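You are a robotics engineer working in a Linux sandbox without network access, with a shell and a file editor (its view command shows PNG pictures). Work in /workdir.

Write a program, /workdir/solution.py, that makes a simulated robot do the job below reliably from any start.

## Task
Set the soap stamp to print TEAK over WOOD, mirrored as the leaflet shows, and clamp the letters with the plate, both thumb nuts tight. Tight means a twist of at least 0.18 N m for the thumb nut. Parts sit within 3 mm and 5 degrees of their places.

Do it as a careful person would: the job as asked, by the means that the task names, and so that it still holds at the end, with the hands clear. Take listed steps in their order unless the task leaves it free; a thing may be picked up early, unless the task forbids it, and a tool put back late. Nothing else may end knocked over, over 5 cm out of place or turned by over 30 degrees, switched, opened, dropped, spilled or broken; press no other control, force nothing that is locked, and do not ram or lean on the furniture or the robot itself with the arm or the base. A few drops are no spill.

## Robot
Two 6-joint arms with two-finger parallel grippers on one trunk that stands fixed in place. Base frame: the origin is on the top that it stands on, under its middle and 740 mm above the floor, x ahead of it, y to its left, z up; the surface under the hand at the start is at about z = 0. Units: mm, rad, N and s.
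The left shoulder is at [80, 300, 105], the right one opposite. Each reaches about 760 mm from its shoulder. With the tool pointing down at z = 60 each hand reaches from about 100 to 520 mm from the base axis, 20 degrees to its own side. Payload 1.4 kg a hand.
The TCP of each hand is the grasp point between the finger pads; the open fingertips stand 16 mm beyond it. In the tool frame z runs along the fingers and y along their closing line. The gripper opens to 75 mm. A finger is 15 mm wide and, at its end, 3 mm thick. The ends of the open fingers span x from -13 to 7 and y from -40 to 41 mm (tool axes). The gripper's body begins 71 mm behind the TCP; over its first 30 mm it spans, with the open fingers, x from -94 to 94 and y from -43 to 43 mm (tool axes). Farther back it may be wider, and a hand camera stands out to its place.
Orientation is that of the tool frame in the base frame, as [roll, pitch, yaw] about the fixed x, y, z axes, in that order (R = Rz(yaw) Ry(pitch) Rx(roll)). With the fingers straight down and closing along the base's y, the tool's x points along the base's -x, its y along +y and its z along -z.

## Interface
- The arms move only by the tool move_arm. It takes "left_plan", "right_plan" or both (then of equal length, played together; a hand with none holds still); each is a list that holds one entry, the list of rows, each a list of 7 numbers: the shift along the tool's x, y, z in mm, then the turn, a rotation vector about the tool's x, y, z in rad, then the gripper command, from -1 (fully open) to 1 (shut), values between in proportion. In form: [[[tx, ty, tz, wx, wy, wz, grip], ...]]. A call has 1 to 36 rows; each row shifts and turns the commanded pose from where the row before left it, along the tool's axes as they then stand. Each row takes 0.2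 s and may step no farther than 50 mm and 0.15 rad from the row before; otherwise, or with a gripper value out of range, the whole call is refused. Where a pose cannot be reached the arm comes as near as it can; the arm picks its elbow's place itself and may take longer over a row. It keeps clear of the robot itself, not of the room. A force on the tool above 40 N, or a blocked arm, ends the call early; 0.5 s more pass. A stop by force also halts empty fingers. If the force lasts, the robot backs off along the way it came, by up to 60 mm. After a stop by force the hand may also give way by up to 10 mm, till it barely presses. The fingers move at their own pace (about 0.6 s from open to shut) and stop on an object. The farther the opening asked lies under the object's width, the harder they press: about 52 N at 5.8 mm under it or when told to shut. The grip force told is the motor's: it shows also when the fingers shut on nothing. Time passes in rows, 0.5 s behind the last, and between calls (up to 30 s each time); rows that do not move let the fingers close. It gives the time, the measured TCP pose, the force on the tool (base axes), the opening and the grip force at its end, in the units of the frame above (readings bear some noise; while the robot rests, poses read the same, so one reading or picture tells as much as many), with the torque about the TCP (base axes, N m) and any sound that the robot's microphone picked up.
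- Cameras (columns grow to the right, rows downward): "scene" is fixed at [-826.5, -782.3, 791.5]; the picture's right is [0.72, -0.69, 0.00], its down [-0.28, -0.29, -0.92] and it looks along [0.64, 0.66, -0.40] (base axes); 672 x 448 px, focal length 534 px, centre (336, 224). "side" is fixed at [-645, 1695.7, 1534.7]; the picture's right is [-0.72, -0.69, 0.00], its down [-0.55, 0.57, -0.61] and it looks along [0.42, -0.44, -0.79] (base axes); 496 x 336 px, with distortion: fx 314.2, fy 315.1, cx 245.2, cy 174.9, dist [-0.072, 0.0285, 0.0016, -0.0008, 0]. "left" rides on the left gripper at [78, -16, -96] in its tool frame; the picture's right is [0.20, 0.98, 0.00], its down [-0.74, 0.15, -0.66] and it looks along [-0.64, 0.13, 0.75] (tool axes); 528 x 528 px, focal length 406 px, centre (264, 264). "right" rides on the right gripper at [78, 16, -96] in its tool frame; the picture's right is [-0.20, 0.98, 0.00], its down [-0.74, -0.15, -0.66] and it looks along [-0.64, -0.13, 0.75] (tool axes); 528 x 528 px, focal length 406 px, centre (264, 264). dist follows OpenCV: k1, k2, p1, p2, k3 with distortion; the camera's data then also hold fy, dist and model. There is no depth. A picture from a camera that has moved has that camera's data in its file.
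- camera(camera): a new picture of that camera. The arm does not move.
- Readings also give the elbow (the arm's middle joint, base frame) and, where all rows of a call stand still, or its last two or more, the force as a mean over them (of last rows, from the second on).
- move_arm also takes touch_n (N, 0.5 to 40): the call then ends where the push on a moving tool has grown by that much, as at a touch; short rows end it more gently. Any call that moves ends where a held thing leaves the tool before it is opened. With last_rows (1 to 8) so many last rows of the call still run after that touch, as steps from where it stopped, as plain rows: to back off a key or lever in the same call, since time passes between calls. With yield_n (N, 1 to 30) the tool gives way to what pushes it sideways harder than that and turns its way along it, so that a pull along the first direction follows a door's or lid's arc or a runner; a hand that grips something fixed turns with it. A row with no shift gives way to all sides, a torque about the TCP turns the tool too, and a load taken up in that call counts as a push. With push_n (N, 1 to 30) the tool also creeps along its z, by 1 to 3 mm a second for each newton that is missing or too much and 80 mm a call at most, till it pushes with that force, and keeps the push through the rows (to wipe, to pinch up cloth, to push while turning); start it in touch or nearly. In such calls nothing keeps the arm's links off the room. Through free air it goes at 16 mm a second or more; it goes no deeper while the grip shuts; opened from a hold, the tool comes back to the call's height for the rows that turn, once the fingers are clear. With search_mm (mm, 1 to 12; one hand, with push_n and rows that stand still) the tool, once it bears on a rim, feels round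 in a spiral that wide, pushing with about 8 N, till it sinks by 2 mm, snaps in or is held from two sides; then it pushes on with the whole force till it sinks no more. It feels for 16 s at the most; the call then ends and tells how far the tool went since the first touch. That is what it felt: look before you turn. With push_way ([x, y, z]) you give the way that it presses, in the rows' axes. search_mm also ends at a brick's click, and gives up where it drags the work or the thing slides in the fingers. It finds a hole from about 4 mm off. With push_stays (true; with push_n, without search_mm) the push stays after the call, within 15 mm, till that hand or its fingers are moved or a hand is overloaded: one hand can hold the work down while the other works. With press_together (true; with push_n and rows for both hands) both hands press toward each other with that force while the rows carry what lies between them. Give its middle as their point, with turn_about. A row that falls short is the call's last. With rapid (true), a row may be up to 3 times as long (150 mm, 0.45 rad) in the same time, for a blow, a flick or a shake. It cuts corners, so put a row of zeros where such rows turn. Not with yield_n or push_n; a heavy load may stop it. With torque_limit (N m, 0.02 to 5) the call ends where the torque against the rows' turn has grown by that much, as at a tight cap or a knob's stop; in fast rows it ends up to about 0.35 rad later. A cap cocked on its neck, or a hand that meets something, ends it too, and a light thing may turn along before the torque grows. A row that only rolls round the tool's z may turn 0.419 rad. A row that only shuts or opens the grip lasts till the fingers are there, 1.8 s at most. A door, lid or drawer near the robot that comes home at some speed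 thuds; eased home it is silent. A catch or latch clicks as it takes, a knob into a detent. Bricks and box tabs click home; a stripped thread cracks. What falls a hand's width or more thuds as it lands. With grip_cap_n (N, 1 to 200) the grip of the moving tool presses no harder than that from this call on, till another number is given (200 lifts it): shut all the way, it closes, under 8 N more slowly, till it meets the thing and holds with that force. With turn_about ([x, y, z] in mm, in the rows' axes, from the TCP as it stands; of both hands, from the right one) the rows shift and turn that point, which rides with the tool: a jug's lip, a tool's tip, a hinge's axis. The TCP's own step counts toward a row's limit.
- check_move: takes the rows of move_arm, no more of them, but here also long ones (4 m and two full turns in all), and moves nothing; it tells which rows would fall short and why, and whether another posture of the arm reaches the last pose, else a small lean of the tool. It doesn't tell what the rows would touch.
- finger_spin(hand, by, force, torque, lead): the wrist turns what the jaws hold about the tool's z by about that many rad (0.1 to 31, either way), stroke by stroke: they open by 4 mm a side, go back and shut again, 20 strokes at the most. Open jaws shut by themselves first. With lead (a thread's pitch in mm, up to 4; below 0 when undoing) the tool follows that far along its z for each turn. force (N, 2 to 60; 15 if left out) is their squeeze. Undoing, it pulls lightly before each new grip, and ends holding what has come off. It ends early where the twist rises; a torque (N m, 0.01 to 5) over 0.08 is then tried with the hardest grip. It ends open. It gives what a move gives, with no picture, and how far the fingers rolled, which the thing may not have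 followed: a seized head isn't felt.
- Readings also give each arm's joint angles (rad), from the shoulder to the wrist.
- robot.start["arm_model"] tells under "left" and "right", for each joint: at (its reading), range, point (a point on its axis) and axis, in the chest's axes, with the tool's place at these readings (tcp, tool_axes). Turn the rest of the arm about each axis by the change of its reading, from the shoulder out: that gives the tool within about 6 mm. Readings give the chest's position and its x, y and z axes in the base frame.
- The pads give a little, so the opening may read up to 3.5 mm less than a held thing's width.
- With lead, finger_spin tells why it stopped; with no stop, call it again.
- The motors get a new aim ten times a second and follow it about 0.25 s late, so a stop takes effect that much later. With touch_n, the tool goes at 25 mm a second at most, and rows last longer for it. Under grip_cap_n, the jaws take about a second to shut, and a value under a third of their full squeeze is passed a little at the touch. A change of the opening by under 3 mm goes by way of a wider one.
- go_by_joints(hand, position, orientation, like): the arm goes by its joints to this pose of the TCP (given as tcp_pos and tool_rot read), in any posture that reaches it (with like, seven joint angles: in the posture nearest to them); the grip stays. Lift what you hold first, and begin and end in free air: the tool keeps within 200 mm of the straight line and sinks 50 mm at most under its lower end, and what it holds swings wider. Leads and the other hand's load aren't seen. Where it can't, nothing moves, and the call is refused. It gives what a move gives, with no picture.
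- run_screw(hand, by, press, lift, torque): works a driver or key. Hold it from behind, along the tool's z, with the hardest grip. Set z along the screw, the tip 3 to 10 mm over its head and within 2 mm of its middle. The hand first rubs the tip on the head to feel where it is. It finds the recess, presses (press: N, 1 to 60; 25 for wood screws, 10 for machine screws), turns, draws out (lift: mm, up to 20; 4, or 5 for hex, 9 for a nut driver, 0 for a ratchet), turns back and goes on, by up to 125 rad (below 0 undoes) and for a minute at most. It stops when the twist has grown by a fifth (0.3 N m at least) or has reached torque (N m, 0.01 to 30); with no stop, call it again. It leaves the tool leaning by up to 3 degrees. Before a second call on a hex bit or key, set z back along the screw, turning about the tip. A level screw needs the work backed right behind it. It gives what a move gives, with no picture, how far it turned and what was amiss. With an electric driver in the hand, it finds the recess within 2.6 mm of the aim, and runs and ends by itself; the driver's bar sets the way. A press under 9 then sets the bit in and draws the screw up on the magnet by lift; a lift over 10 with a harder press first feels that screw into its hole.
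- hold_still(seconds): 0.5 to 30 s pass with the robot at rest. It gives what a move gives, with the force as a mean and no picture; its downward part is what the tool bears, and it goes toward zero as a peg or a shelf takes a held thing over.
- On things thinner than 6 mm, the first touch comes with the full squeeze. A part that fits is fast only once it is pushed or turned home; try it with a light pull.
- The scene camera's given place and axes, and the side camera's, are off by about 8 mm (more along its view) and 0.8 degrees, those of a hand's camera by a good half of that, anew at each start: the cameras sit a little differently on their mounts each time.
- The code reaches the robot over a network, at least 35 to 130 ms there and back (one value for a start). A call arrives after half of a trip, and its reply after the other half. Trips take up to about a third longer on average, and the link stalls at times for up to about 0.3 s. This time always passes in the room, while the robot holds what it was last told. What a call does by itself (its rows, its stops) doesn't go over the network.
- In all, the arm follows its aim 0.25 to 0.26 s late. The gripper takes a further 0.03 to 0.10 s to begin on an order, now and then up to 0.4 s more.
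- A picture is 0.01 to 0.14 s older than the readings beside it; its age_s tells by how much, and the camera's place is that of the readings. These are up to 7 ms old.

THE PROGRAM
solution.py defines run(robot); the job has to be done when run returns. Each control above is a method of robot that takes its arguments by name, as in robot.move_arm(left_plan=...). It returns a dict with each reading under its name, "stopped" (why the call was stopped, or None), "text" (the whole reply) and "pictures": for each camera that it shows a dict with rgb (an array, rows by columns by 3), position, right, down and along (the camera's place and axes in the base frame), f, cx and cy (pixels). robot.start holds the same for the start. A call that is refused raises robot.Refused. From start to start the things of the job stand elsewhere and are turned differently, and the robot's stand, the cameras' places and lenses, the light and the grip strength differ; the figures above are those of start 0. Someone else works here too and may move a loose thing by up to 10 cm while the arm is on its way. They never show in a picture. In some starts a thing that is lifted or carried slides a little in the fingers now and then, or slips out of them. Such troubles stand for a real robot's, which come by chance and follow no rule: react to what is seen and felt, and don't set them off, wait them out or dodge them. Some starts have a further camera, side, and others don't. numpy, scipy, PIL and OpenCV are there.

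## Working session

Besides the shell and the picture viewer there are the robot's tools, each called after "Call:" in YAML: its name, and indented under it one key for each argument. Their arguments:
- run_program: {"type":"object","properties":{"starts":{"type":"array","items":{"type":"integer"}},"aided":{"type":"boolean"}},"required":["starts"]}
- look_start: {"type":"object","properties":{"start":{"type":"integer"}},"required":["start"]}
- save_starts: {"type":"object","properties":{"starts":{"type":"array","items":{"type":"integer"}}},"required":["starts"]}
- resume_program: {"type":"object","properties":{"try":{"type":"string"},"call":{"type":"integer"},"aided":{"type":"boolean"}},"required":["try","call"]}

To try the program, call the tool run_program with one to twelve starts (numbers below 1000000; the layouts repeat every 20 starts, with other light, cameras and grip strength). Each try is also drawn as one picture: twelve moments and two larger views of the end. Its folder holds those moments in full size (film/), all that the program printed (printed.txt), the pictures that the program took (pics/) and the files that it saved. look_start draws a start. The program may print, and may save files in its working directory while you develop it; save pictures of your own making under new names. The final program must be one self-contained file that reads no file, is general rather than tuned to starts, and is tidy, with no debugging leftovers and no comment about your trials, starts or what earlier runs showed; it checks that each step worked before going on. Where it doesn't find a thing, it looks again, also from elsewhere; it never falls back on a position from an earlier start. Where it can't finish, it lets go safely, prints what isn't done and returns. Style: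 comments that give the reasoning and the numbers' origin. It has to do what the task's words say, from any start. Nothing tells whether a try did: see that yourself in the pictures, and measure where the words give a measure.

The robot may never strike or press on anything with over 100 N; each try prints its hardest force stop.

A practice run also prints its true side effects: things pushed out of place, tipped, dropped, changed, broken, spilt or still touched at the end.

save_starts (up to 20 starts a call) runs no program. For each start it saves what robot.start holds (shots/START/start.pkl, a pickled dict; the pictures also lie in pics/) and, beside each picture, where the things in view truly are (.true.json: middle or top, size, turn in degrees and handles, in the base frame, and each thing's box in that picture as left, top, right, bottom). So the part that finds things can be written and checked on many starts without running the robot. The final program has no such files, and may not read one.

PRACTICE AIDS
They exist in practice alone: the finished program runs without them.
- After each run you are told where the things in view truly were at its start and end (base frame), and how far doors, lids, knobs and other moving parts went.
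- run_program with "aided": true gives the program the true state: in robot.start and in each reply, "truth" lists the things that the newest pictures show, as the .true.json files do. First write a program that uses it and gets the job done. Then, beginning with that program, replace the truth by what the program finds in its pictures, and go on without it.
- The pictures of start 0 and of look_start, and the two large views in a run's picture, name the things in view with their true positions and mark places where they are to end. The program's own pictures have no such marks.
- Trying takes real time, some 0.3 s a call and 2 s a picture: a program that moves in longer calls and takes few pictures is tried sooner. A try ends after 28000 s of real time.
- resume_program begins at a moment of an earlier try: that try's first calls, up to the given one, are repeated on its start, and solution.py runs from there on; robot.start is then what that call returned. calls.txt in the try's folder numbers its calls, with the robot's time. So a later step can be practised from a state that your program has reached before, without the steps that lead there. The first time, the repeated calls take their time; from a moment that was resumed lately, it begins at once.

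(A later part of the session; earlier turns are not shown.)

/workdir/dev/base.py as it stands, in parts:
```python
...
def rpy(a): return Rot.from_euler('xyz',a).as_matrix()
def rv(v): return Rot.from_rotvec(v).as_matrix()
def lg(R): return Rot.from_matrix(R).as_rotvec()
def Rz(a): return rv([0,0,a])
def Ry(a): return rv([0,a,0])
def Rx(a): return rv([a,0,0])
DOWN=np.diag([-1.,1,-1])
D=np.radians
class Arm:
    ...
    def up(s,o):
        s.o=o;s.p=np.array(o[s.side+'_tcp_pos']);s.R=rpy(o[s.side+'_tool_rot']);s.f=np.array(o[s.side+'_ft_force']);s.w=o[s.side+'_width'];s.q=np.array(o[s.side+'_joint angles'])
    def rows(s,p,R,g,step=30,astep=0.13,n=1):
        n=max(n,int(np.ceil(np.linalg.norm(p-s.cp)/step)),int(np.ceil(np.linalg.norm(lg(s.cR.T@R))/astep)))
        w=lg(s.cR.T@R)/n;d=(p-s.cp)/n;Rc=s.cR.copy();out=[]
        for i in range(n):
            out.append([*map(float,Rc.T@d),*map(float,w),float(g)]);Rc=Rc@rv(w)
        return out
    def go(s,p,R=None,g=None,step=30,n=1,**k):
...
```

View /workdir/pics/m.png

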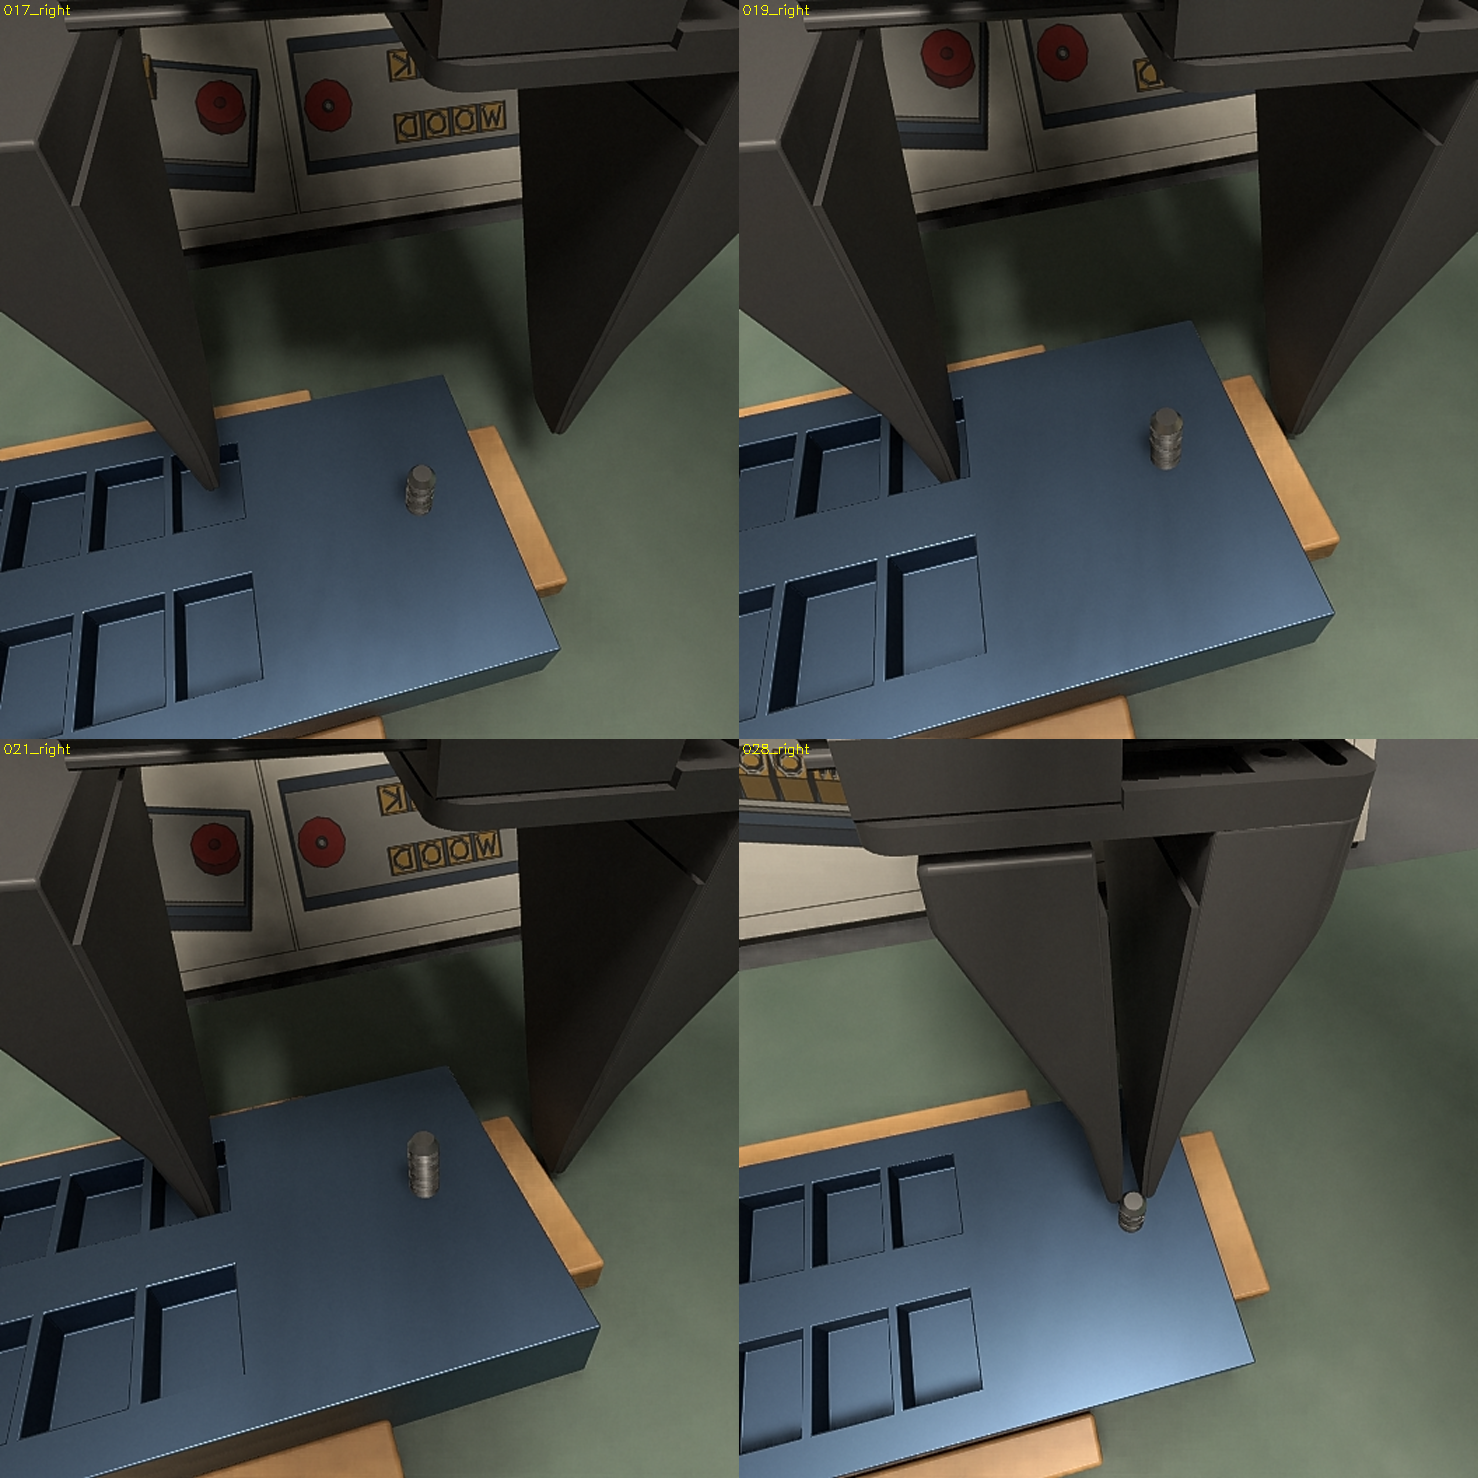

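```bash
cd /workdir; cat > dev/kin0.py <<'E'
exec(open('dev/base.py').read())
for s in (0,5,10):
    d=pickle.load(open(f'shots/{s}/start.pkl','rb'))
    for side in('left','right'):
        m=d['arm_model'][side]
        at=np.array(m['at']);P=np.array(m['point']);A=np.array(m['axis'])
        # bring to zero
        R=np.eye(3);t=np.zeros(3);P0=[];A0=[]
        q=np.array([0,0,0,np.pi/2,np.pi/2,np.pi/2,0])
        for i in range(7):
            if i==2: continue
            P0.append(R@P[i]+t);A0.append(R@A[i])
            Ri=rv(A[i]/np.linalg.norm(A[i])*(q[i]-at[i]));t=t+R@(P[i]-Ri@P[i]);R=R@Ri
        print(s,side,d['chest position'],np.array(d['chest axes']).ravel());print(np.c_[np.array(P0),np.array(A0)]);print(R@np.array(m['tcp'])+t,(R@np.array(m['tool_axes']).T).ravel())
        c=d['pictures'][side];Rt=rpy(d[side+'_tool_rot']);print('cam',Rt.T@(np.array(c['position'])-d[side+'_tcp_pos']),np.round(Rt.T@np.array([c['right'],c['down'],c['along']]).T,4).ravel().tolist(),c['f'],c['cx'],c['cy'])
for s in range(20):
    d=pickle.load(open(f'shots/{s}/start.pkl','rb'))
    print(s,[(k,v['f'],v['rgb'].shape[:2]) for k,v in d['pictures'].items()],d['pictures']['scene']['position'],d['left_tcp_pos'])
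E
python3 dev/kin0.py
```

```text
0 left [0.1, 0.0, 105.1] [1. 0. 0. 0. 1. 0. 0. 0. 1.]
[[ 60.   300.   -40.9    0.     0.    -1.  ]
 [ 80.   299.99   0.    -0.     1.     0.  ]
 [ 80.02 300.02 264.09  -0.     1.    -0.  ]
 [325.   300.   324.04  -0.     1.    -0.  ]
 [364.46 299.99 250.06   1.     0.    -0.  ]
 [324.99 300.   214.74   0.     0.     1.  ]]
[280.94 299.97  83.72] [-1.  0. -0.  0.  1. -0.  0. -0. -1.]
cam [ 78.63 -16.52 -96.2 ] [0.2031, -0.7382, -0.6433, 0.9791, 0.1524, 0.1343, -0.0011, -0.6573, 0.7537] 406.5 264.0 264.0
0 right [0.1, 0.0, 105.1] [1. 0. 0. 0. 1. 0. 0. 0. 1.]
[[  60.   -300.    -40.9     0.      0.      1.  ]
 [  80.   -299.96    0.     -0.      1.      0.  ]
 [  79.99 -299.99  264.06   -0.      1.      0.  ]
 [ 324.93 -299.94  324.09   -0.      1.      0.  ]
 [ 364.5  -299.96  250.07   -1.     -0.     -0.  ]
 [ 324.99 -300.    214.79    0.      0.     -1.  ]]
[ 280.95 -299.97   83.8 ] [-1. -0.  0. -0.  1.  0. -0.  0. -1.]
cam [ 77.92  15.81 -96.01] [-0.2031, -0.738, -0.6435, 0.9792, -0.1531, -0.1335, 0.0001, -0.6573, 0.7537] 406.5 264.0 264.0
5 left [0.0, 0.2, 105.2] [1. 0. 0. 0. 1. 0. 0. 0. 1.]
[[ 60.   300.   -40.9    0.     0.    -1.  ]
 [ 80.   299.97   0.     0.     1.     0.  ]
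 [ 79.98 299.96 263.97   0.     1.     0.  ]
 [325.02 299.93 323.99   0.     1.     0.  ]
 [364.53 299.97 249.94   1.    -0.    -0.  ]
 [324.99 300.02 214.69   0.     0.     1.  ]]
[281.03 300.    83.74] [-1.  0. -0.  0.  1. -0.  0. -0. -1.]
cam [ 78.23 -15.41 -96.17] [0.2034, -0.7381, -0.6434, 0.9791, 0.1537, 0.1333, 0.0005, -0.6571, 0.754] 406.5 264.0 264.0
5 right [0.0, 0.2, 105.2] [1. 0. 0. 0. 1. 0. 0. 0. 1.]
[[  60.   -300.    -40.9     0.      0.      1.  ]
 [  80.   -299.97    0.     -0.      1.      0.  ]
 [  80.07 -299.99  264.01   -0.      1.     -0.  ]
 [ 325.04 -300.01  323.97   -0.      1.      0.  ]
 [ 364.48 -300.05  250.02   -1.     -0.      0.  ]
 [ 325.06 -300.03  214.67   -0.     -0.     -1.  ]]
[ 281.03 -299.96   83.74] [-1.  0. -0.  0.  1. -0.  0.  0. -1.]
cam [ 79.45  16.42 -96.04] [-0.2036, -0.7369, -0.6447, 0.979, -0.1526, -0.1346, 0.0008, -0.6586, 0.7525] 406.5 264.0 264.0
10 left [0.0, -0.1, 105.0] [1. 0. 0. 0. 1. 0. 0. 0. 1.]
[[ 60.   300.   -40.9    0.     0.    -1.  ]
 [ 80.   300.     0.    -0.     1.     0.  ]
 [ 80.04 299.99 264.04  -0.     1.    -0.  ]
 [325.05 300.02 324.04  -0.     1.    -0.  ]
 [364.5  300.01 250.03   1.     0.    -0.  ]
 [324.97 300.03 214.74   0.    -0.     1.  ]]
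[280.98 300.    83.73] [-1. -0. -0. -0.  1.  0.  0.  0. -1.]
cam [ 78.34 -16.58 -96.12] [0.2033, -0.739, -0.6423, 0.9791, 0.1539, 0.133, 0.0006, -0.6559, 0.7548] 406.5 264.0 264.0
10 right [0.0, -0.1, 105.0] [1. 0. 0. 0. 1. 0. 0. 0. 1.]
[[  60.   -300.    -40.9     0.      0.      1.  ]
 [  80.   -299.98    0.     -0.      1.      0.  ]
 [  80.02 -299.96  264.05   -0.      1.      0.  ]
 [ 325.01 -299.91  324.04   -0.      1.      0.  ]
 [ 364.51 -299.98  250.03   -1.     -0.      0.  ]
 [ 325.01 -300.03  214.74   -0.     -0.     -1.  ]]
[ 280.94 -299.97   83.76] [-1. -0. -0. -0.  1. -0.  0. -0. -1.]
cam [ 77.54  15.92 -96.08] [-0.2027, -0.7392, -0.6422, 0.9793, -0.1526, -0.1334, 0.0006, -0.6559, 0.7548] 406.5 264.0 264.0
0 [('scene', 533.5, (448, 672)), ('right', 406.5, (528, 528)), ('left', 406.5, (528, 528)), ('side', 314.2, (336, 496))] [-826.5 -782.3  791.5] [398.6, 297.7, 131.5]
1 [('scene', 501.4, (448, 672)), ('right', 406.5, (528, 528)), ('left', 406.5, (528, 528)), ('side', 429.0, (336, 496))] [-1054.7  -538.1   667.1] [398.0, 297.7, 131.4]
2 [('scene', 511.5, (448, 672)), ('right', 406.5, (528, 528)), ('left', 406.5, (528, 528)), ('side', 362.7, (336, 496))] [-1005.5  -669.7   699.3] [398.4, 297.8, 131.4]
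3 [('scene', 464.3, (448, 672)), ('right', 406.5, (528, 528)), ('left', 406.5, (528, 528)), ('side', 392.1, (336, 496))] [-463.9 -581.3  578.9] [397.4, 297.8, 132.2]
4 [('scene', 614.7, (448, 672)), ('right', 406.5, (528, 528)), ('left', 406.5, (528, 528)), ('side', 429.0, (336, 496))] [-550.9 -669.7 1154.3] [397.7, 297.8, 131.4]
5 [('scene', 455.1, (448, 672)), ('right', 406.5, (528, 528)), ('left', 406.5, (528, 528)), ('side', 429.0, (336, 496))] [-530.8 -434.5  965.8] [398.1, 297.6, 131.7]
6 [('scene', 429.8, (448, 672)), ('right', 406.5, (528, 528)), ('left', 406.5, (528, 528)), ('side', 293.8, (336, 496))] [-752.  -325.4  686.5] [397.6, 297.5, 131.8]
7 [('scene', 615.4, (448, 672)), ('right', 406.5, (528, 528)), ('left', 406.5, (528, 528)), ('side', 330.7, (336, 496))] [-1124.6 -1132.2   643.8] [398.3, 297.8, 131.4]
8 [('scene', 394.4, (448, 672)), ('right', 406.5, (528, 528)), ('left', 406.5, (528, 528)), ('side', 405.6, (336, 496))] [-764.5 -332.9  672.1] [398.5, 297.8, 131.2]
9 [('scene', 604.5, (448, 672)), ('right', 406.5, (528, 528)), ('left', 406.5, (528, 528)), ('side', 249.0, (336, 496))] [-706.2 -808.1  861.5] [398.7, 297.8, 122.6]
10 [('scene', 439.4, (448, 672)), ('right', 406.5, (528, 528)), ('left', 406.5, (528, 528)), ('side', 210.5, (336, 496))] [  50.  -764.6 1167.5] [306.0, 298.5, 147.6]
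11 [('scene', 540.6, (448, 672)), ('right', 406.5, (528, 528)), ('left', 406.5, (528, 528)), ('side', 374.2, (336, 496))] [-857.1 -660.7  787.4] [399.0, 297.8, 124.3]
12 [('scene', 436.2, (448, 672)), ('right', 406.5, (528, 528)), ('left', 406.5, (528, 528)), ('side', 356.0, (336, 496))] [-711.  -374.   752.4] [399.2, 297.8, 119.0]
13 [('scene', 473.7, (448, 672)), ('right', 406.5, (528, 528)), ('left', 406.5, (528, 528)), ('side', 374.8, (336, 496))] [-392.9 -574.8  643.7] [398.2, 298.2, 132.6]
14 [('scene', 429.3, (448, 672)), ('right', 406.5, (528, 528)), ('left', 406.5, (528, 528)), ('side', 389.7, (336, 496))] [-584.8 -653.3  483.9] [397.7, 297.5, 137.9]
15 [('scene', 478.3, (448, 672)), ('right', 406.5, (528, 528)), ('left', 406.5, (528, 528)), ('side', 329.4, (336, 496))] [-336.4 -713.5  430.9] [399.4, 297.5, 120.7]
16 [('scene', 615.4, (448, 672)), ('right', 406.5, (528, 528)), ('left', 406.5, (528, 528)), ('side', 429.0, (336, 496))] [-1687.4 -1250.1   834.4] [398.5, 297.9, 126.8]
17 [('scene', 541.3, (448, 672)), ('right', 406.5, (528, 528)), ('left', 406.5, (528, 528)), ('side', 283.9, (336, 496))] [-856.7 -637.7  856. ] [397.9, 297.5, 135.4]
18 [('scene', 438.6, (448, 672)), ('right', 406.5, (528, 528)), ('left', 406.5, (528, 528)), ('side', 429.0, (336, 496))] [-492.7 -471.5  765.1] [397.8, 297.5, 131.3]
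19 [('scene', 511.2, (448, 672)), ('right', 406.5, (528, 528)), ('left', 406.5, (528, 528)), ('side', 333.2, (336, 496))] [-1019.7  -545.8   708.4] [398.9, 297.5, 124.3]
```

```bash
cd /workdir; cat >> dev/base.py <<'E'
QLO=np.array([-2.583,-1.536,0.035,-1.536,0.035,-2.059]);QHI=np.array([3.019,2.059,3.054,1.536,3.107,2.059])
SG={'left':-1.,'right':1.}
def fk(side,q):
    s=SG[side];Y=Rz(s*q[0])
    p=np.array([20.,0,0])+Ry(q[1])@[0,0,264.]+Ry(q[1]+q[2]-np.pi/2)@[245.,0,60]
    P=Ry(q[1]+q[2]+q[3]-np.pi);p=p+P@[0,0,-74.]
    R=P@Rx(-s*(q[4]-np.pi/2))@Rz(-s*q[5])@DOWN
    return np.array([60,-300*s,105.])+Y@(p+R@[44.,0,166.3]),Y@R
def ik(side,p,R):
    s=SG[side];W=np.array(p)-R@[44.,0,166.3]-[60,-300*s,105.]
    yaw=np.arctan2(W[1],W[0]);M=Rz(-yaw)@R@DOWN
    a,b,c=Rot.from_matrix(M).as_euler('YXZ')
    x=np.hypot(W[0],W[1])-20+74*np.sin(a);z=W[2]+74*np.cos(a)
    l1,l2=264.,np.hypot(245,60);d=np.hypot(x,z)
    if d>l1+l2-1: return None
    q1=np.arctan2(x,z)-np.arccos(np.clip((l1*l1+d*d-l2*l2)/(2*l1*d),-1,1))
    q2=np.pi-np.arccos(np.clip((l1*l1+l2*l2-d*d)/(2*l1*l2),-1,1))+np.arctan2(60,245)
    return np.array([s*yaw,q1,q2,a+np.pi-q1-q2,np.pi/2-s*b,-s*c])
def margin(side,p,R):
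    q=ik(side,p,R)
    return -1 if q is None else min((q-QLO).min(),(QHI-q).min())
CAMP={'left':np.array([78.,-16,-96]),'right':np.array([78.,16,-96])}
CAMR={'left':np.array([0.2033,-0.738,-0.6434,0.9791,0.1533,0.1336,0,-0.657,0.7538]).reshape(3,3),'right':np.array([-0.2033,-0.738,-0.6434,0.9791,-0.1533,-0.1336,0,-0.657,0.7538]).reshape(3,3)}
E
cat > dev/t.py <<'E'
exec(open('dev/base.py').read())
for side,q in (('right',[0.429,0.897,0.885,1.541,1.466,0.424]),('left',[0.005,0.436,1.265,1.438,1.567,0.007]),('left',[0.5,0.436,1.265,1.2,1.2,0.7])):
    p,R=fk(side,q);print(p,Rot.from_matrix(R).as_euler('xyz'),np.round(ik(side,p,R),3).tolist())
for tilt in (0,10,20,30,45,60,-10,-20):
    print('tilt',tilt)
    out=[]
    for r in range(40,720,40):
        zs=[z for z in range(15,400,5) if margin('right',[60+r,-300,z],Ry(D(-tilt))@DOWN)>0.01]
        if zs: out.append(f'{r}:{min(zs)}-{max(zs)}')
    print(' '.join(out))
E
python3 dev/t.py
```

```text
[ 405.52 -103.03   50.67] [ 3.12 -0.21  3.14] [0.429, 0.897, 0.885, 1.541, 1.466, 0.424]
[398.82 297.37 131.57] [-3.14  0.   -3.14] [0.005, 0.436, 1.265, 1.438, 1.567, 0.007]
[370.92  31.37 151.54] [-2.7  -0.04 -3.  ] [0.5, 0.436, 1.265, 1.2, 1.2, 0.7]
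tilt 0
40:15-100 80:15-135 120:15-155 160:15-165 200:15-175 240:15-175 280:15-170 320:15-155 360:15-135 400:15-105 440:15-60
tilt 10
40:15-105 80:15-150 120:15-175 160:15-195 200:15-210 240:15-215 280:15-210 320:15-205 360:15-190 400:15-170 440:15-135 480:15-85
tilt 20
40:15-110 80:15-170 120:15-205 160:15-230 200:15-245 240:15-255 280:15-255 320:15-255 360:15-245 400:15-225 440:15-200 480:15-160 520:15-95
tilt 30
80:15-195 120:15-240 160:15-265 200:15-285 240:15-295 280:15-300 320:15-300 360:15-295 400:15-280 440:15-255 480:15-225 520:15-175 560:15-110
tilt 45
120:30-305 160:15-335 200:15-355 240:15-370 280:15-375 320:15-375 360:15-370 400:15-355 440:15-335 480:15-305 520:15-270 560:15-225 600:15-170 640:15-85
tilt 60
160:90-395 200:35-395 240:30-395 280:15-395 320:15-395 360:15-395 400:15-395 440:15-395 480:15-380 520:15-355 560:15-320 600:15-275 640:15-220 680:15-145
tilt -10
40:15-100 80:15-120 120:15-135 160:15-140 200:15-140 240:15-135 280:15-125 320:15-105 360:15-80 400:15-35
tilt -20
40:15-95 80:15-110 120:15-115 160:15-115 200:15-110 240:15-100 280:15-80 320:15-50
```

```bash
cd /workdir; cat >> dev/base.py <<'E'
LOG=[]
def snap(a,tag=''):
    o=a.r.camera(camera=a.side);c=o['pictures'][a.side];a.up(o)
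    LOG.append(dict(side=a.side,tag=tag,cam=c,q=a.q[[0,1,3,4,5,6]],p=a.p,R=a.R,w=a.w,f=a.f,cp=a.cp,cR=a.cR,truth=o.get('truth')))
def dump(): pickle.dump(LOG,open('log.pkl','wb'))
def jgo(a,p,R,g=None):
    p=np.array(p,float)
    if margin(a.side,p,R)<0.03: print('unreachable',p);return False
    if g is not None: a.g=g
    q0=ik(a.side,a.cp,a.cR);q1=ik(a.side,p,R)
    n=int(np.abs(q1-q0).max()/0.08)+1;rows=[]
    for i in range(1,n+1):
        pi,Ri=fk(a.side,q0+(q1-q0)*i/n)
        rows+=a.rows(pi,Ri,a.g,45,0.145);a.cp,a.cR=pi,Ri
    rows+=[[0,0,0,0,0,0,a.g]]*2
    for i in range(0,len(rows),36):
        o=a.r.move_arm(**{a.side+'_plan':[rows[i:i+36]]})
    a.up(o)
    print(a.side,'t',o['time'],'cmd',p,'err',a.p-p,np.degrees(lg(a.R@R.T)),'f',a.f,'w',a.w,'stop',o['stopped'],'out of reach' in o['text'])
    return True
def view(a,t,yaw,tilt,dist,ang=25,side=0,g=None,tag=''):
    R=Rz(D(yaw))@Ry(D(-tilt))@Rx(D(side))@DOWN
    p=np.array(t)-R@(CAMP[a.side]+dist*np.array([-np.sin(D(ang)),0,np.cos(D(ang))]))
    if p[2]<70: print('low',p);return
    if jgo(a,p,R,g): snap(a,tag)
E
cat > dev/e2.py <<'E'
def run(robot):
    R=Arm(robot,'right');L=Arm(robot,'left')
    H=[397,-30,22];P=[282,-30,24]
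    snap(R,'open');snap(L,'open')
    for yaw,tilt,d,ang in [(0,0,200,25),(0,0,175,22),(20,10,220,22),(45,0,200,25),(90,0,200,25),(90,0,170,20),(120,0,190,25),(70,-10,170,25),(45,20,260,20),(0,20,240,20),(-30,0,190,25),(-60,0,190,25),(0,0,200,25)]:
        view(R,H,yaw,tilt,d,ang,tag='holder')
    for yaw,tilt,d,ang in [(0,0,190,25),(0,-15,170,25),(45,0,190,25),(90,0,180,25),(90,20,180,25),(0,25,180,25)]:
        view(R,P,yaw,tilt,d,ang,tag='plate')
    view(R,[291,-264,20],0,0,220,25)
    for yaw,tilt,d,ang in [(0,0,175,25),(60,20,170,25),(-60,0,175,25)]:
        view(R,[307,-240,20],yaw,tilt,d,ang,tag='nut')
    jgo(R,[350,-300,140],DOWN)
    for g in (-0.5,0,0.4,1):
        jgo(R,[350,-300,140],DOWN,g);R.go(R.cp,n=3);snap(R,'fingers')
    for yaw,tilt,d,ang in [(0,0,200,25),(0,0,175,22),(-20,10,220,22),(-45,0,200,25),(-90,0,200,25),(-90,0,170,20),(-120,0,190,25),(-70,-10,170,25),(-45,20,260,20),(0,20,240,20),(30,0,190,25),(0,0,200,25)]:
        view(L,H,yaw,tilt,d,ang,tag='holder')
    view(L,[282,-30,20],-60,0,230,25)
    for yaw,tilt,d,ang in [(-90,0,185,25),(-120,10,185,25)]:
        view(L,[165,0,10],yaw,tilt,d,ang,tag='lying')
    dump()
E
cat dev/base.py dev/e2.py > solution.py
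```

```text
(no output)
```

Call:
run_program:
  starts: [0]
  aided: true

```text
start 0: the program crashed; ended at 0 s after 1 calls; force stops 0; side effects: none; picture: runs/004_start0/film.png
truly, at the start (base frame, mm): letter t block middle [346.0, -278.0, 26.0], turned 33.0 degrees; letter e block middle [165.0, 0.0, 9.0], turned -94.0 degrees; letter a block middle [421.0, -383.0, 26.0], turned -78.0 degrees; letter k block middle [336.0, -57.0, 26.0], turned -48.0 degrees; letter w block middle [264.0, 120.0, 26.0], turned 81.0 degrees; letter o block middle [235.0, -161.0, 26.0], turned 84.0 degrees; letter o block middle [452.0, 311.0, 26.0], turned 144.0 degrees; keeper plate middle [282.0, -30.0, 22.0], turned -90.0 degrees; thumb nut middle [345.0, 149.0, 17.0], turned -12.0 degrees; thumb nut middle [291.0, -264.0, 17.0], turned -5.0 degrees; letter n block middle [452.0, -305.0, 26.0], turned -90.0 degrees; letter i block middle [387.0, 245.0, 26.0], turned 90.0 degrees; letter l block middle [452.0, 190.0, 26.0], turned -90.0 degrees; type holder middle [397.0, -30.0, 24.0], turned -90.0 degrees; stamp board middle [367.0, -30.0, 10.0], turned -90.0 degrees; leaflet middle [632.0, -30.0, 133.0], turned -90.0 degrees
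truly, at the end (base frame, mm): letter t block middle [346.0, -278.0, 26.0], turned 33.0 degrees; letter e block middle [165.0, 0.0, 9.0], turned -94.0 degrees; letter a block middle [421.0, -383.0, 26.0], turned -78.0 degrees; letter k block middle [336.0, -57.0, 26.0], turned -48.0 degrees; letter w block middle [264.0, 120.0, 26.0], turned 81.0 degrees; letter o block middle [235.0, -161.0, 26.0], turned 84.0 degrees; letter o block middle [452.0, 311.0, 26.0], turned 144.0 degrees; keeper plate middle [282.0, -30.0, 22.0], turned -90.0 degrees; thumb nut middle [345.0, 149.0, 17.0], turned -12.0 degrees; thumb nut middle [291.0, -264.0, 17.0], turned -5.0 degrees; letter n block middle [452.0, -305.0, 26.0], turned -90.0 degrees; letter i block middle [387.0, 245.0, 26.0], turned 90.0 degrees; letter l block middle [452.0, 190.0, 26.0], turned -90.0 degrees; type holder middle [397.0, -30.0, 24.0], turned -90.0 degrees; stamp board middle [367.0, -30.0, 10.0], turned -90.0 degrees; leaflet middle [632.0, -30.0, 133.0], turned -90.0 degrees
Traceback (most recent call last):
  File "solution.py", line 85, in run
    snap(R,'open');snap(L,'open')
    ~~~~^^^^^^^^^^
  File "solution.py", line 59, in snap
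    o=a.r.camera(camera=a.side);c=o['pictures'][a.side];a.up(o)
                                                        ~~~~^^^
  File "solution.py", line 16, in up
    s.o=o;s.p=np.array(o[s.side+'_tcp_pos']);s.R=rpy(o[s.side+'_tool_rot']);s.f=np.array(o[s.side+'_ft_force']);s.w=o[s.side+'_width'];s.q=np.array(o[s.side+'_joint angles'])
                       ~^^^^^^^^^^^^^^^^^^^
KeyError: 'right_tcp_pos'
```

```bash
cd /workdir; sed -i "s/c=o\['pictures'\]\[a.side\];a.up(o)/c=o['pictures'][a.side]/" dev/base.py; cat dev/base.py dev/e2.py > solution.py
```

```text
(no output)
```

Call:
run_program:
  starts: [0]
  aided: true

```text
start 0: the program ran to its end; ended at 76 s after 55 calls; force stops 0; side effects: none; picture: runs/005_start0/film.png
truly, at the start (base frame, mm): letter t block middle [346.0, -278.0, 26.0], turned 33.0 degrees; letter e block middle [165.0, 0.0, 9.0], turned -94.0 degrees; letter a block middle [421.0, -383.0, 26.0], turned -78.0 degrees; letter k block middle [336.0, -57.0, 26.0], turned -48.0 degrees; letter w block middle [264.0, 120.0, 26.0], turned 81.0 degrees; letter o block middle [235.0, -161.0, 26.0], turned 84.0 degrees; letter o block middle [452.0, 311.0, 26.0], turned 144.0 degrees; keeper plate middle [282.0, -30.0, 22.0], turned -90.0 degrees; thumb nut middle [345.0, 149.0, 17.0], turned -12.0 degrees; thumb nut middle [291.0, -264.0, 17.0], turned -5.0 degrees; letter n block middle [452.0, -305.0, 26.0], turned -90.0 degrees; letter i block middle [387.0, 245.0, 26.0], turned 90.0 degrees; letter l block middle [452.0, 190.0, 26.0], turned -90.0 degrees; type holder middle [397.0, -30.0, 24.0], turned -90.0 degrees; stamp board middle [367.0, -30.0, 10.0], turned -90.0 degrees; leaflet middle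 [632.0, -30.0, 133.0], turned -90.0 degrees
truly, at the end (base frame, mm): letter t block middle [346.0, -278.0, 26.0], turned 33.0 degrees; letter e block middle [165.0, 0.0, 9.0], turned -94.0 degrees; letter a block middle [421.0, -383.0, 26.0], turned -78.0 degrees; letter k block middle [336.0, -57.0, 26.0], turned -48.0 degrees; letter o block middle [235.0, -161.0, 26.0], turned 84.0 degrees; letter o block middle [452.0, 311.0, 26.0], turned 144.0 degrees; keeper plate middle [282.0, -30.0, 22.0], turned -90.0 degrees; thumb nut middle [291.0, -264.0, 17.0], turned -5.0 degrees; letter n block middle [452.0, -305.0, 26.0], turned -90.0 degrees; stamp board middle [367.0, -30.0, 10.0], turned -90.0 degrees; type holder middle [397.0, -30.0, 24.0], turned -90.0 degrees; letter i block middle [387.0, 245.0, 26.0], turned 90.0 degrees; leaflet middle [632.0, -30.0, 133.0], turned -90.0 degrees; slab mould board middle [337.0, -30.0, -295.0], turned -90.0 degrees
 cmd [ 276.02 -280.    123.39] err [-0.52 -0.5  -1.59] [-0.21  0.   -0.32] f [0.4 0.5 0.7] w 74.9 stop None False
right t 36.2 cmd [ 311.04 -256.     82.6 ] err [-0.64  0.   -0.8 ] [-0.21  0.11 -0.03] f [-1.1 -0.2  0.7] w 74.9 stop None False
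right t 40.1 cmd [ 313.82 -260.19   76.68] err [-0.32 -0.71  0.12] [-0.12  0.03 -0.22] f [1.3 1.3 0.4] w 74.9 stop None False
right t 46.1 cmd [ 295.16 -251.5    82.6 ] err [0.24 0.2  0.7 ] [ 0.07 -0.13 -0.02] f [-0.5  0.7 -0.3] w 74.9 stop None False
right t 50.0 cmd [ 350. -300.  140.] err [-0.1  0.   1.2] [ 0.09 -0.4  -0.43] f [-0.4  1.  -0.5] w 74.9 stop None False
right t 51.4 cmd [ 350. -300.  140.] err [0.1 0.4 1.2] [-0.09 -0.23 -0.09] f [-0.6 -0.5 -0.4] w 56.2 stop None False
right t 52.5 cmd [ 350. -300.  140.] err [0.1 0.4 1.2] [-0.09 -0.23 -0.09] f [ 0.7 -0.2  0.7] w 56.2 stop None []
right t 54.0 cmd [ 350. -300.  140.] err [0.1 0.3 1.2] [-0.09 -0.23 -0.09] f [ 0.  -0.7 -0.3] w 37.8 stop None False
right t 55.2 cmd [ 350. -300.  140.] err [0.1 0.3 1.2] [-0.09 -0.23 -0.09] f [0.6 0.  0.5] w 37.8 stop None []
right t 56.6 cmd [ 350. -300.  140.] err [0.1 0.3 1.2] [-0.09 -0.23 -0.09] f [0.2 0.1 0.6] w 23.0 stop None False
right t 57.8 cmd [ 350. -300.  140.] err [0.1 0.3 1.2] [-0.09 -0.23 -0.09] f [ 0.1 -1.1 -0.9] w 23.0 stop None []
right t 59.2 cmd [ 350. -300.  140.] err [0.1 0.2 1.2] [-0.09 -0.23 -0.21] f [ 0.5  0.3 -0.6] w 0.0 stop None False
right t 60.4 cmd [ 350. -300.  140.] err [0.1 0.2 1.2] [-0.09 -0.23 -0.21] f [ 0.9 -0.4 -0.6] w 0.0 stop None []
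unreachable [390.48 -14.   107.26]
unreachable [409.44 -14.    88.26]
left t 63.5 cmd [380.77  -7.07 127.57] err [-0.87  0.47 -1.27] [ 0.04  0.2  -0.21] f [ 2.  -1.2  0.6] w 74.9 stop None False
unreachable [403.7  -14.07 107.26]
unreachable [413.   -23.48 107.26]
unreachable [413.   -49.86  85.75]
unreachable [412.01 -36.01  98.2 ]
unreachable [417.56 -39.7   78.12]
left t 65.9 cmd [365.18  24.44 157.64] err [-1.18  0.96 -0.84] [0.35 0.23 0.13] f [ 1.4 -1.2  1.6] w 74.9 stop None False
left t 69.2 cmd [348.86 -14.   142.32] err [-0.06 -1.1  -0.22] [-0.03  0.23 -0.27] f [ 0.3 -0.2  0.7] w 74.9 stop None False
unreachable [387.01 -17.29  98.2 ]
unreachable [390.48 -14.   107.26]
unreachable [286.26  -5.37 132.45]
left t 73.2 cmd [181.     0.18  81.67] err [ 0.2  -0.38 -0.17] [ 0.12 -0.21  0.41] f [ 0.2 -1.3  0.1] w 74.9 stop None False
left t 75.7 cmd [185.17   2.93  80.55] err [-0.27 -0.03  0.45] [0.12 0.03 0.2 ] f [ 1.1 -0.9 -0.5] w 74.9 stop None False
```

```bash
cd /workdir; head -32 runs/005_start0/printed.txt | cut -c1-110; ls runs/005_start0; cat > dev/ml.py <<'E'
import sys,cv2,numpy as np,pickle
# ml.py log cols scale idx...
L=pickle.load(open(sys.argv[1],'rb'));cols,sc=int(sys.argv[2]),float(sys.argv[3]);idx=[int(i) for i in sys.argv[4:]] or range(len(L))
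ims=[]
for i in idx:
    im=L[i]['cam']['rgb'][::-1,::-1,::-1].copy()
    im=cv2.resize(im,None,fx=sc,fy=sc,interpolation=cv2.INTER_CUBIC if sc>1 else cv2.INTER_AREA)
    cv2.putText(im,f"{i} {L[i]['side'][0]} {L[i]['tag']}",(3,14),0,0.45,(0,255,255),1);ims.append(im)
h,w=ims[0].shape[:2];rows=-(-len(ims)//cols);M=np.zeros((rows*h,cols*w,3),np.uint8)
for k,i in enumerate(ims): M[k//cols*h:k//cols*h+h,k%cols*w:k%cols*w+w]=i
cv2.imwrite('/workdir/pics/m.png',M)
E
python3 dev/ml.py runs/005_start0/log.pkl 6 0.5
```

```text
unreachable [390.48 -46.   107.26]
unreachable [409.44 -46.    88.26]
right t 2.9 cmd [380.77 -52.93 127.57] err [-0.17  3.43  0.63] [-0.09  0.31  0.21] f [-1.5 -1.2 -0.8] w 74.9 s
unreachable [403.7  -45.93 107.26]
unreachable [413.   -36.52 107.26]
unreachable [413.   -10.14  85.75]
unreachable [412.01 -23.99  98.2 ]
unreachable [417.56 -20.3   78.12]
right t 5.2 cmd [365.18 -84.44 157.64] err [-0.88  0.64  0.46] [-0.18  0.06 -0.25] f [-0.3 -0.4 -0.7] w 74.9 s
right t 8.6 cmd [348.86 -46.   142.32] err [ 0.44 -0.1   0.28] [-0.02 -0.23  0.08] f [-0.3 -0.2  1.1] w 74.9 s
right t 10.7 cmd [387.01 -42.71  98.2 ] err [-0.01 -0.89 -0.9 ] [-0.29 -0.1  -0.  ] f [-2.3 -1.6 -0.4] w 74.9 
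right t 13.1 cmd [381.99 -36.01  98.2 ] err [-0.29 -0.29 -1.9 ] [-0.29  0.27 -0.08] f [ 1.8  1.4 -0.1] w 74.9 
unreachable [390.48 -46.   107.26]
right t 16.3 cmd [279.7 -46.  100.2] err [ 0.9 -0.7 -0.7] [-0.21  0.06 -0.49] f [1.9 0.5 0.5] w 74.9 stop None
right t 18.2 cmd [302.98 -46.    78.5 ] err [ 0.12 -0.1  -1.9 ] [ 0.2  -0.28 -0.08] f [-1.8 -1.  -0.2] w 74.9 
right t 20.8 cmd [291.69 -42.94 100.2 ] err [-0.89  0.04 -1.5 ] [-0.18  0.23 -0.33] f [0.7 1.6 0.4] w 74.9 sto
right t 23.7 cmd [298.   -28.07  91.14] err [ 0.1  -1.03 -0.14] [ 0.    0.02 -0.18] f [-0.6 -0.9 -0.1] w 74.9 
right t 25.9 cmd [298.   -51.15  87.75] err [ 0.4   0.35 -0.25] [-0.52 -0.25 -0.27] f [0.4 1.3 0.3] w 74.9 sto
right t 31.4 cmd [255.38 -46.    85.66] err [ 0.52 -0.9  -0.66] [-0.03  0.19  0.08] f [0.6 0.5 0.2] w 74.9 sto
right t 34.8 cmd [ 276.02 -280.    123.39] err [-0.52 -0.5  -1.59] [-0.21  0.   -0.32] f [0.4 0.5 0.7] w 74.9 
right t 36.2 cmd [ 311.04 -256.     82.6 ] err [-0.64  0.   -0.8 ] [-0.21  0.11 -0.03] f [-1.1 -0.2  0.7] w 74
right t 40.1 cmd [ 313.82 -260.19   76.68] err [-0.32 -0.71  0.12] [-0.12  0.03 -0.22] f [1.3 1.3 0.4] w 74.9 
right t 46.1 cmd [ 295.16 -251.5    82.6 ] err [0.24 0.2  0.7 ] [ 0.07 -0.13 -0.02] f [-0.5  0.7 -0.3] w 74.9 
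right t 50.0 cmd [ 350. -300.  140.] err [-0.1  0.   1.2] [ 0.09 -0.4  -0.43] f [-0.4  1.  -0.5] w 74.9 stop N
right t 51.4 cmd [ 350. -300.  140.] err [0.1 0.4 1.2] [-0.09 -0.23 -0.09] f [-0.6 -0.5 -0.4] w 56.2 stop None
right t 52.5 cmd [ 350. -300.  140.] err [0.1 0.4 1.2] [-0.09 -0.23 -0.09] f [ 0.7 -0.2  0.7] w 56.2 stop None
right t 54.0 cmd [ 350. -300.  140.] err [0.1 0.3 1.2] [-0.09 -0.23 -0.09] f [ 0.  -0.7 -0.3] w 37.8 stop None
right t 55.2 cmd [ 350. -300.  140.] err [0.1 0.3 1.2] [-0.09 -0.23 -0.09] f [0.6 0.  0.5] w 37.8 stop None []
right t 56.6 cmd [ 350. -300.  140.] err [0.1 0.3 1.2] [-0.09 -0.23 -0.09] f [0.2 0.1 0.6] w 23.0 stop None Fa
right t 57.8 cmd [ 350. -300.  140.] err [0.1 0.3 1.2] [-0.09 -0.23 -0.09] f [ 0.1 -1.1 -0.9] w 23.0 stop None
right t 59.2 cmd [ 350. -300.  140.] err [0.1 0.2 1.2] [-0.09 -0.23 -0.21] f [ 0.5  0.3 -0.6] w 0.0 stop None 
right t 60.4 cmd [ 350. -300.  140.] err [0.1 0.2 1.2] [-0.09 -0.23 -0.21] f [ 0.9 -0.4 -0.6] w 0.0 stop None 
calls.txt
film
film.png
log.pkl
pics
printed.txt
solution.py
```

View /workdir/pics/m.png

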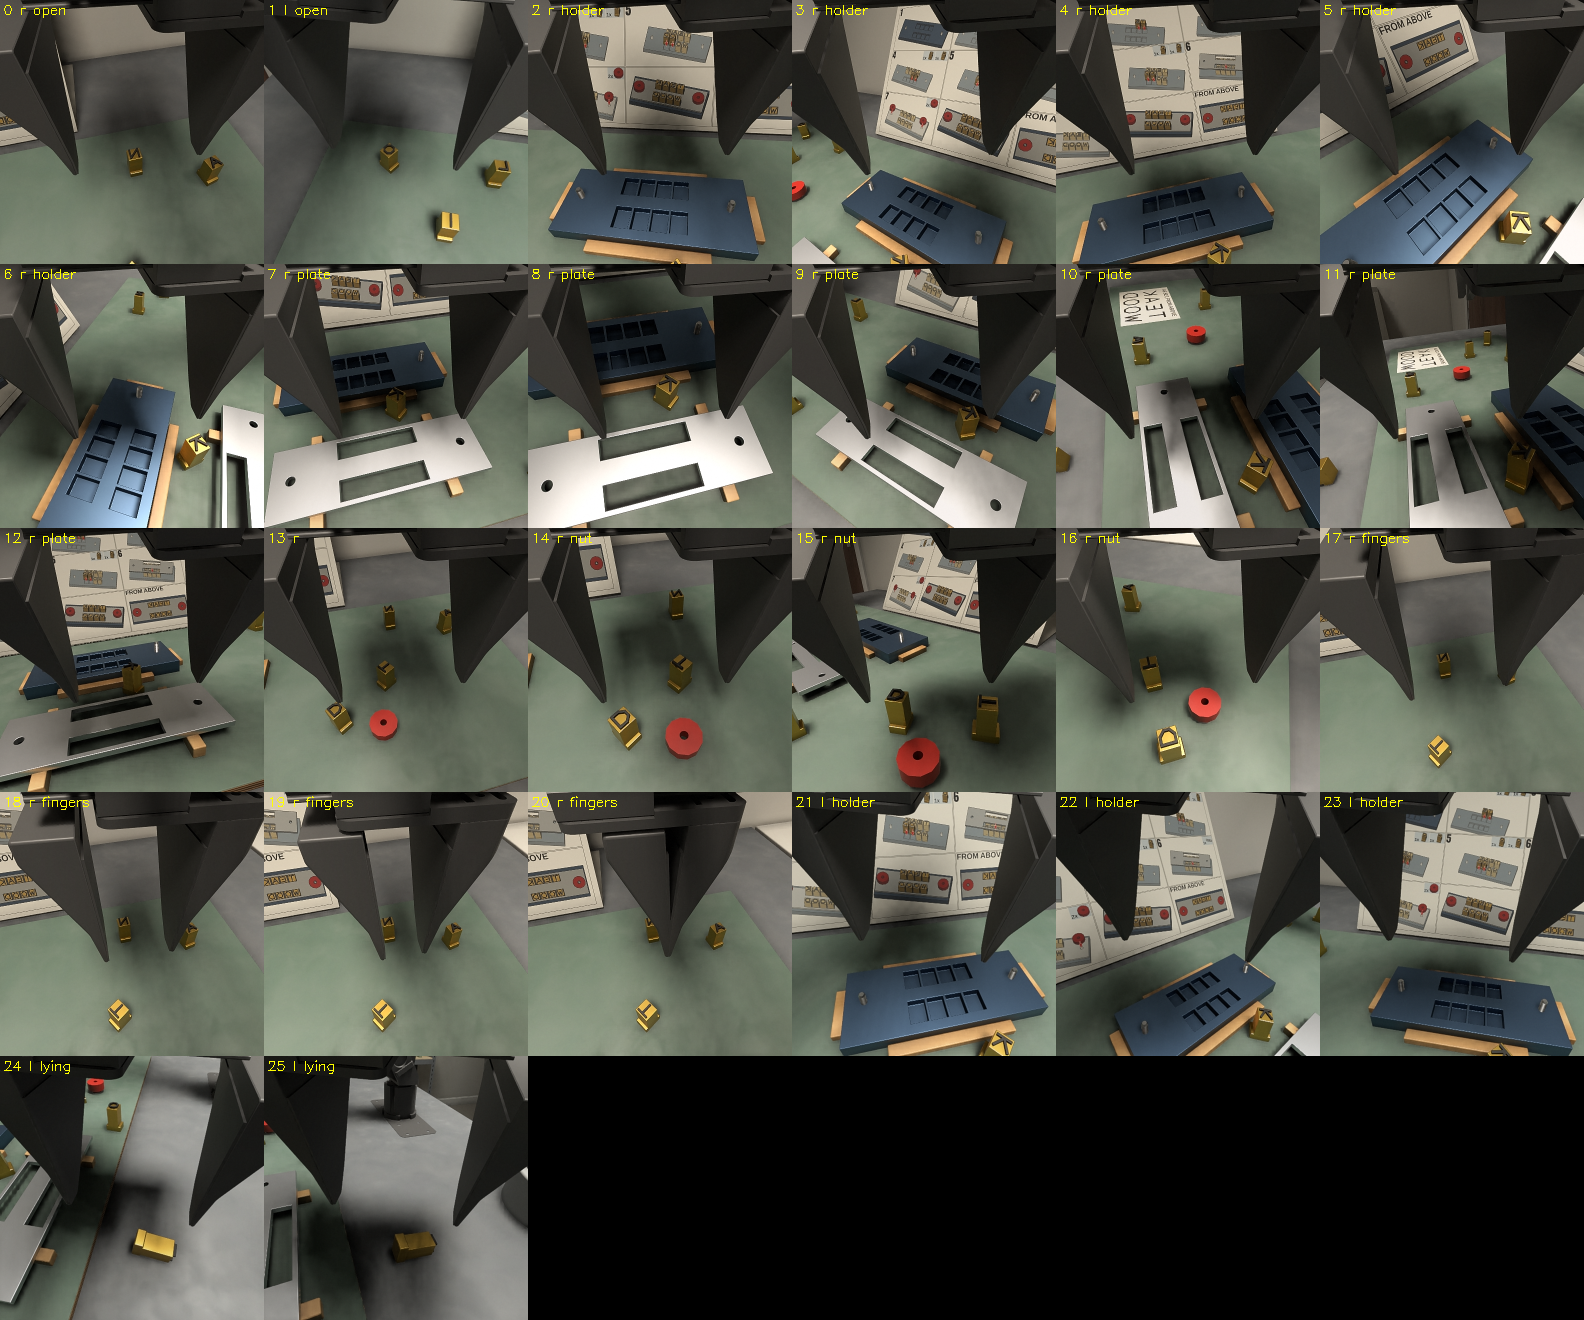

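```bash
cd /workdir; cat > dev/crop.py <<'E'
import sys,cv2,numpy as np,pickle
# crop.py log cols size scale idx,x,y (rotated-image coords)
L=pickle.load(open(sys.argv[1],'rb'));cols,h,sc=int(sys.argv[2]),int(sys.argv[3]),float(sys.argv[4])
ims=[]
for a in sys.argv[5:]:
    i,x,y=map(int,a.split(','))
    im=L[i]['cam']['rgb'][::-1,::-1,::-1].copy();im=cv2.getRectSubPix(im,(h,h),(x-.5,y-.5))
    im=cv2.resize(im,None,fx=sc,fy=sc,interpolation=cv2.INTER_CUBIC)
    cv2.putText(im,a,(3,14),0,0.45,(0,255,255),1);ims.append(im)
h,w=ims[0].shape[:2];rows=-(-len(ims)//cols);M=np.zeros((rows*h,cols*w,3),np.uint8)
for k,i in enumerate(ims): M[k//cols*h:k//cols*h+h,k%cols*w:k%cols*w+w]=i
cv2.imwrite('/workdir/pics/m.png',M)
E
python3 dev/crop.py runs/005_start0/log.pkl 4 110 3.5 24,308,380 25,300,380 16,226,434 14,192,400 14,305,290 15,212,365 15,388,380 15,252,468 6,390,372 5,400,448 11,402,415 16,298,352
```

```text
(no output)
```

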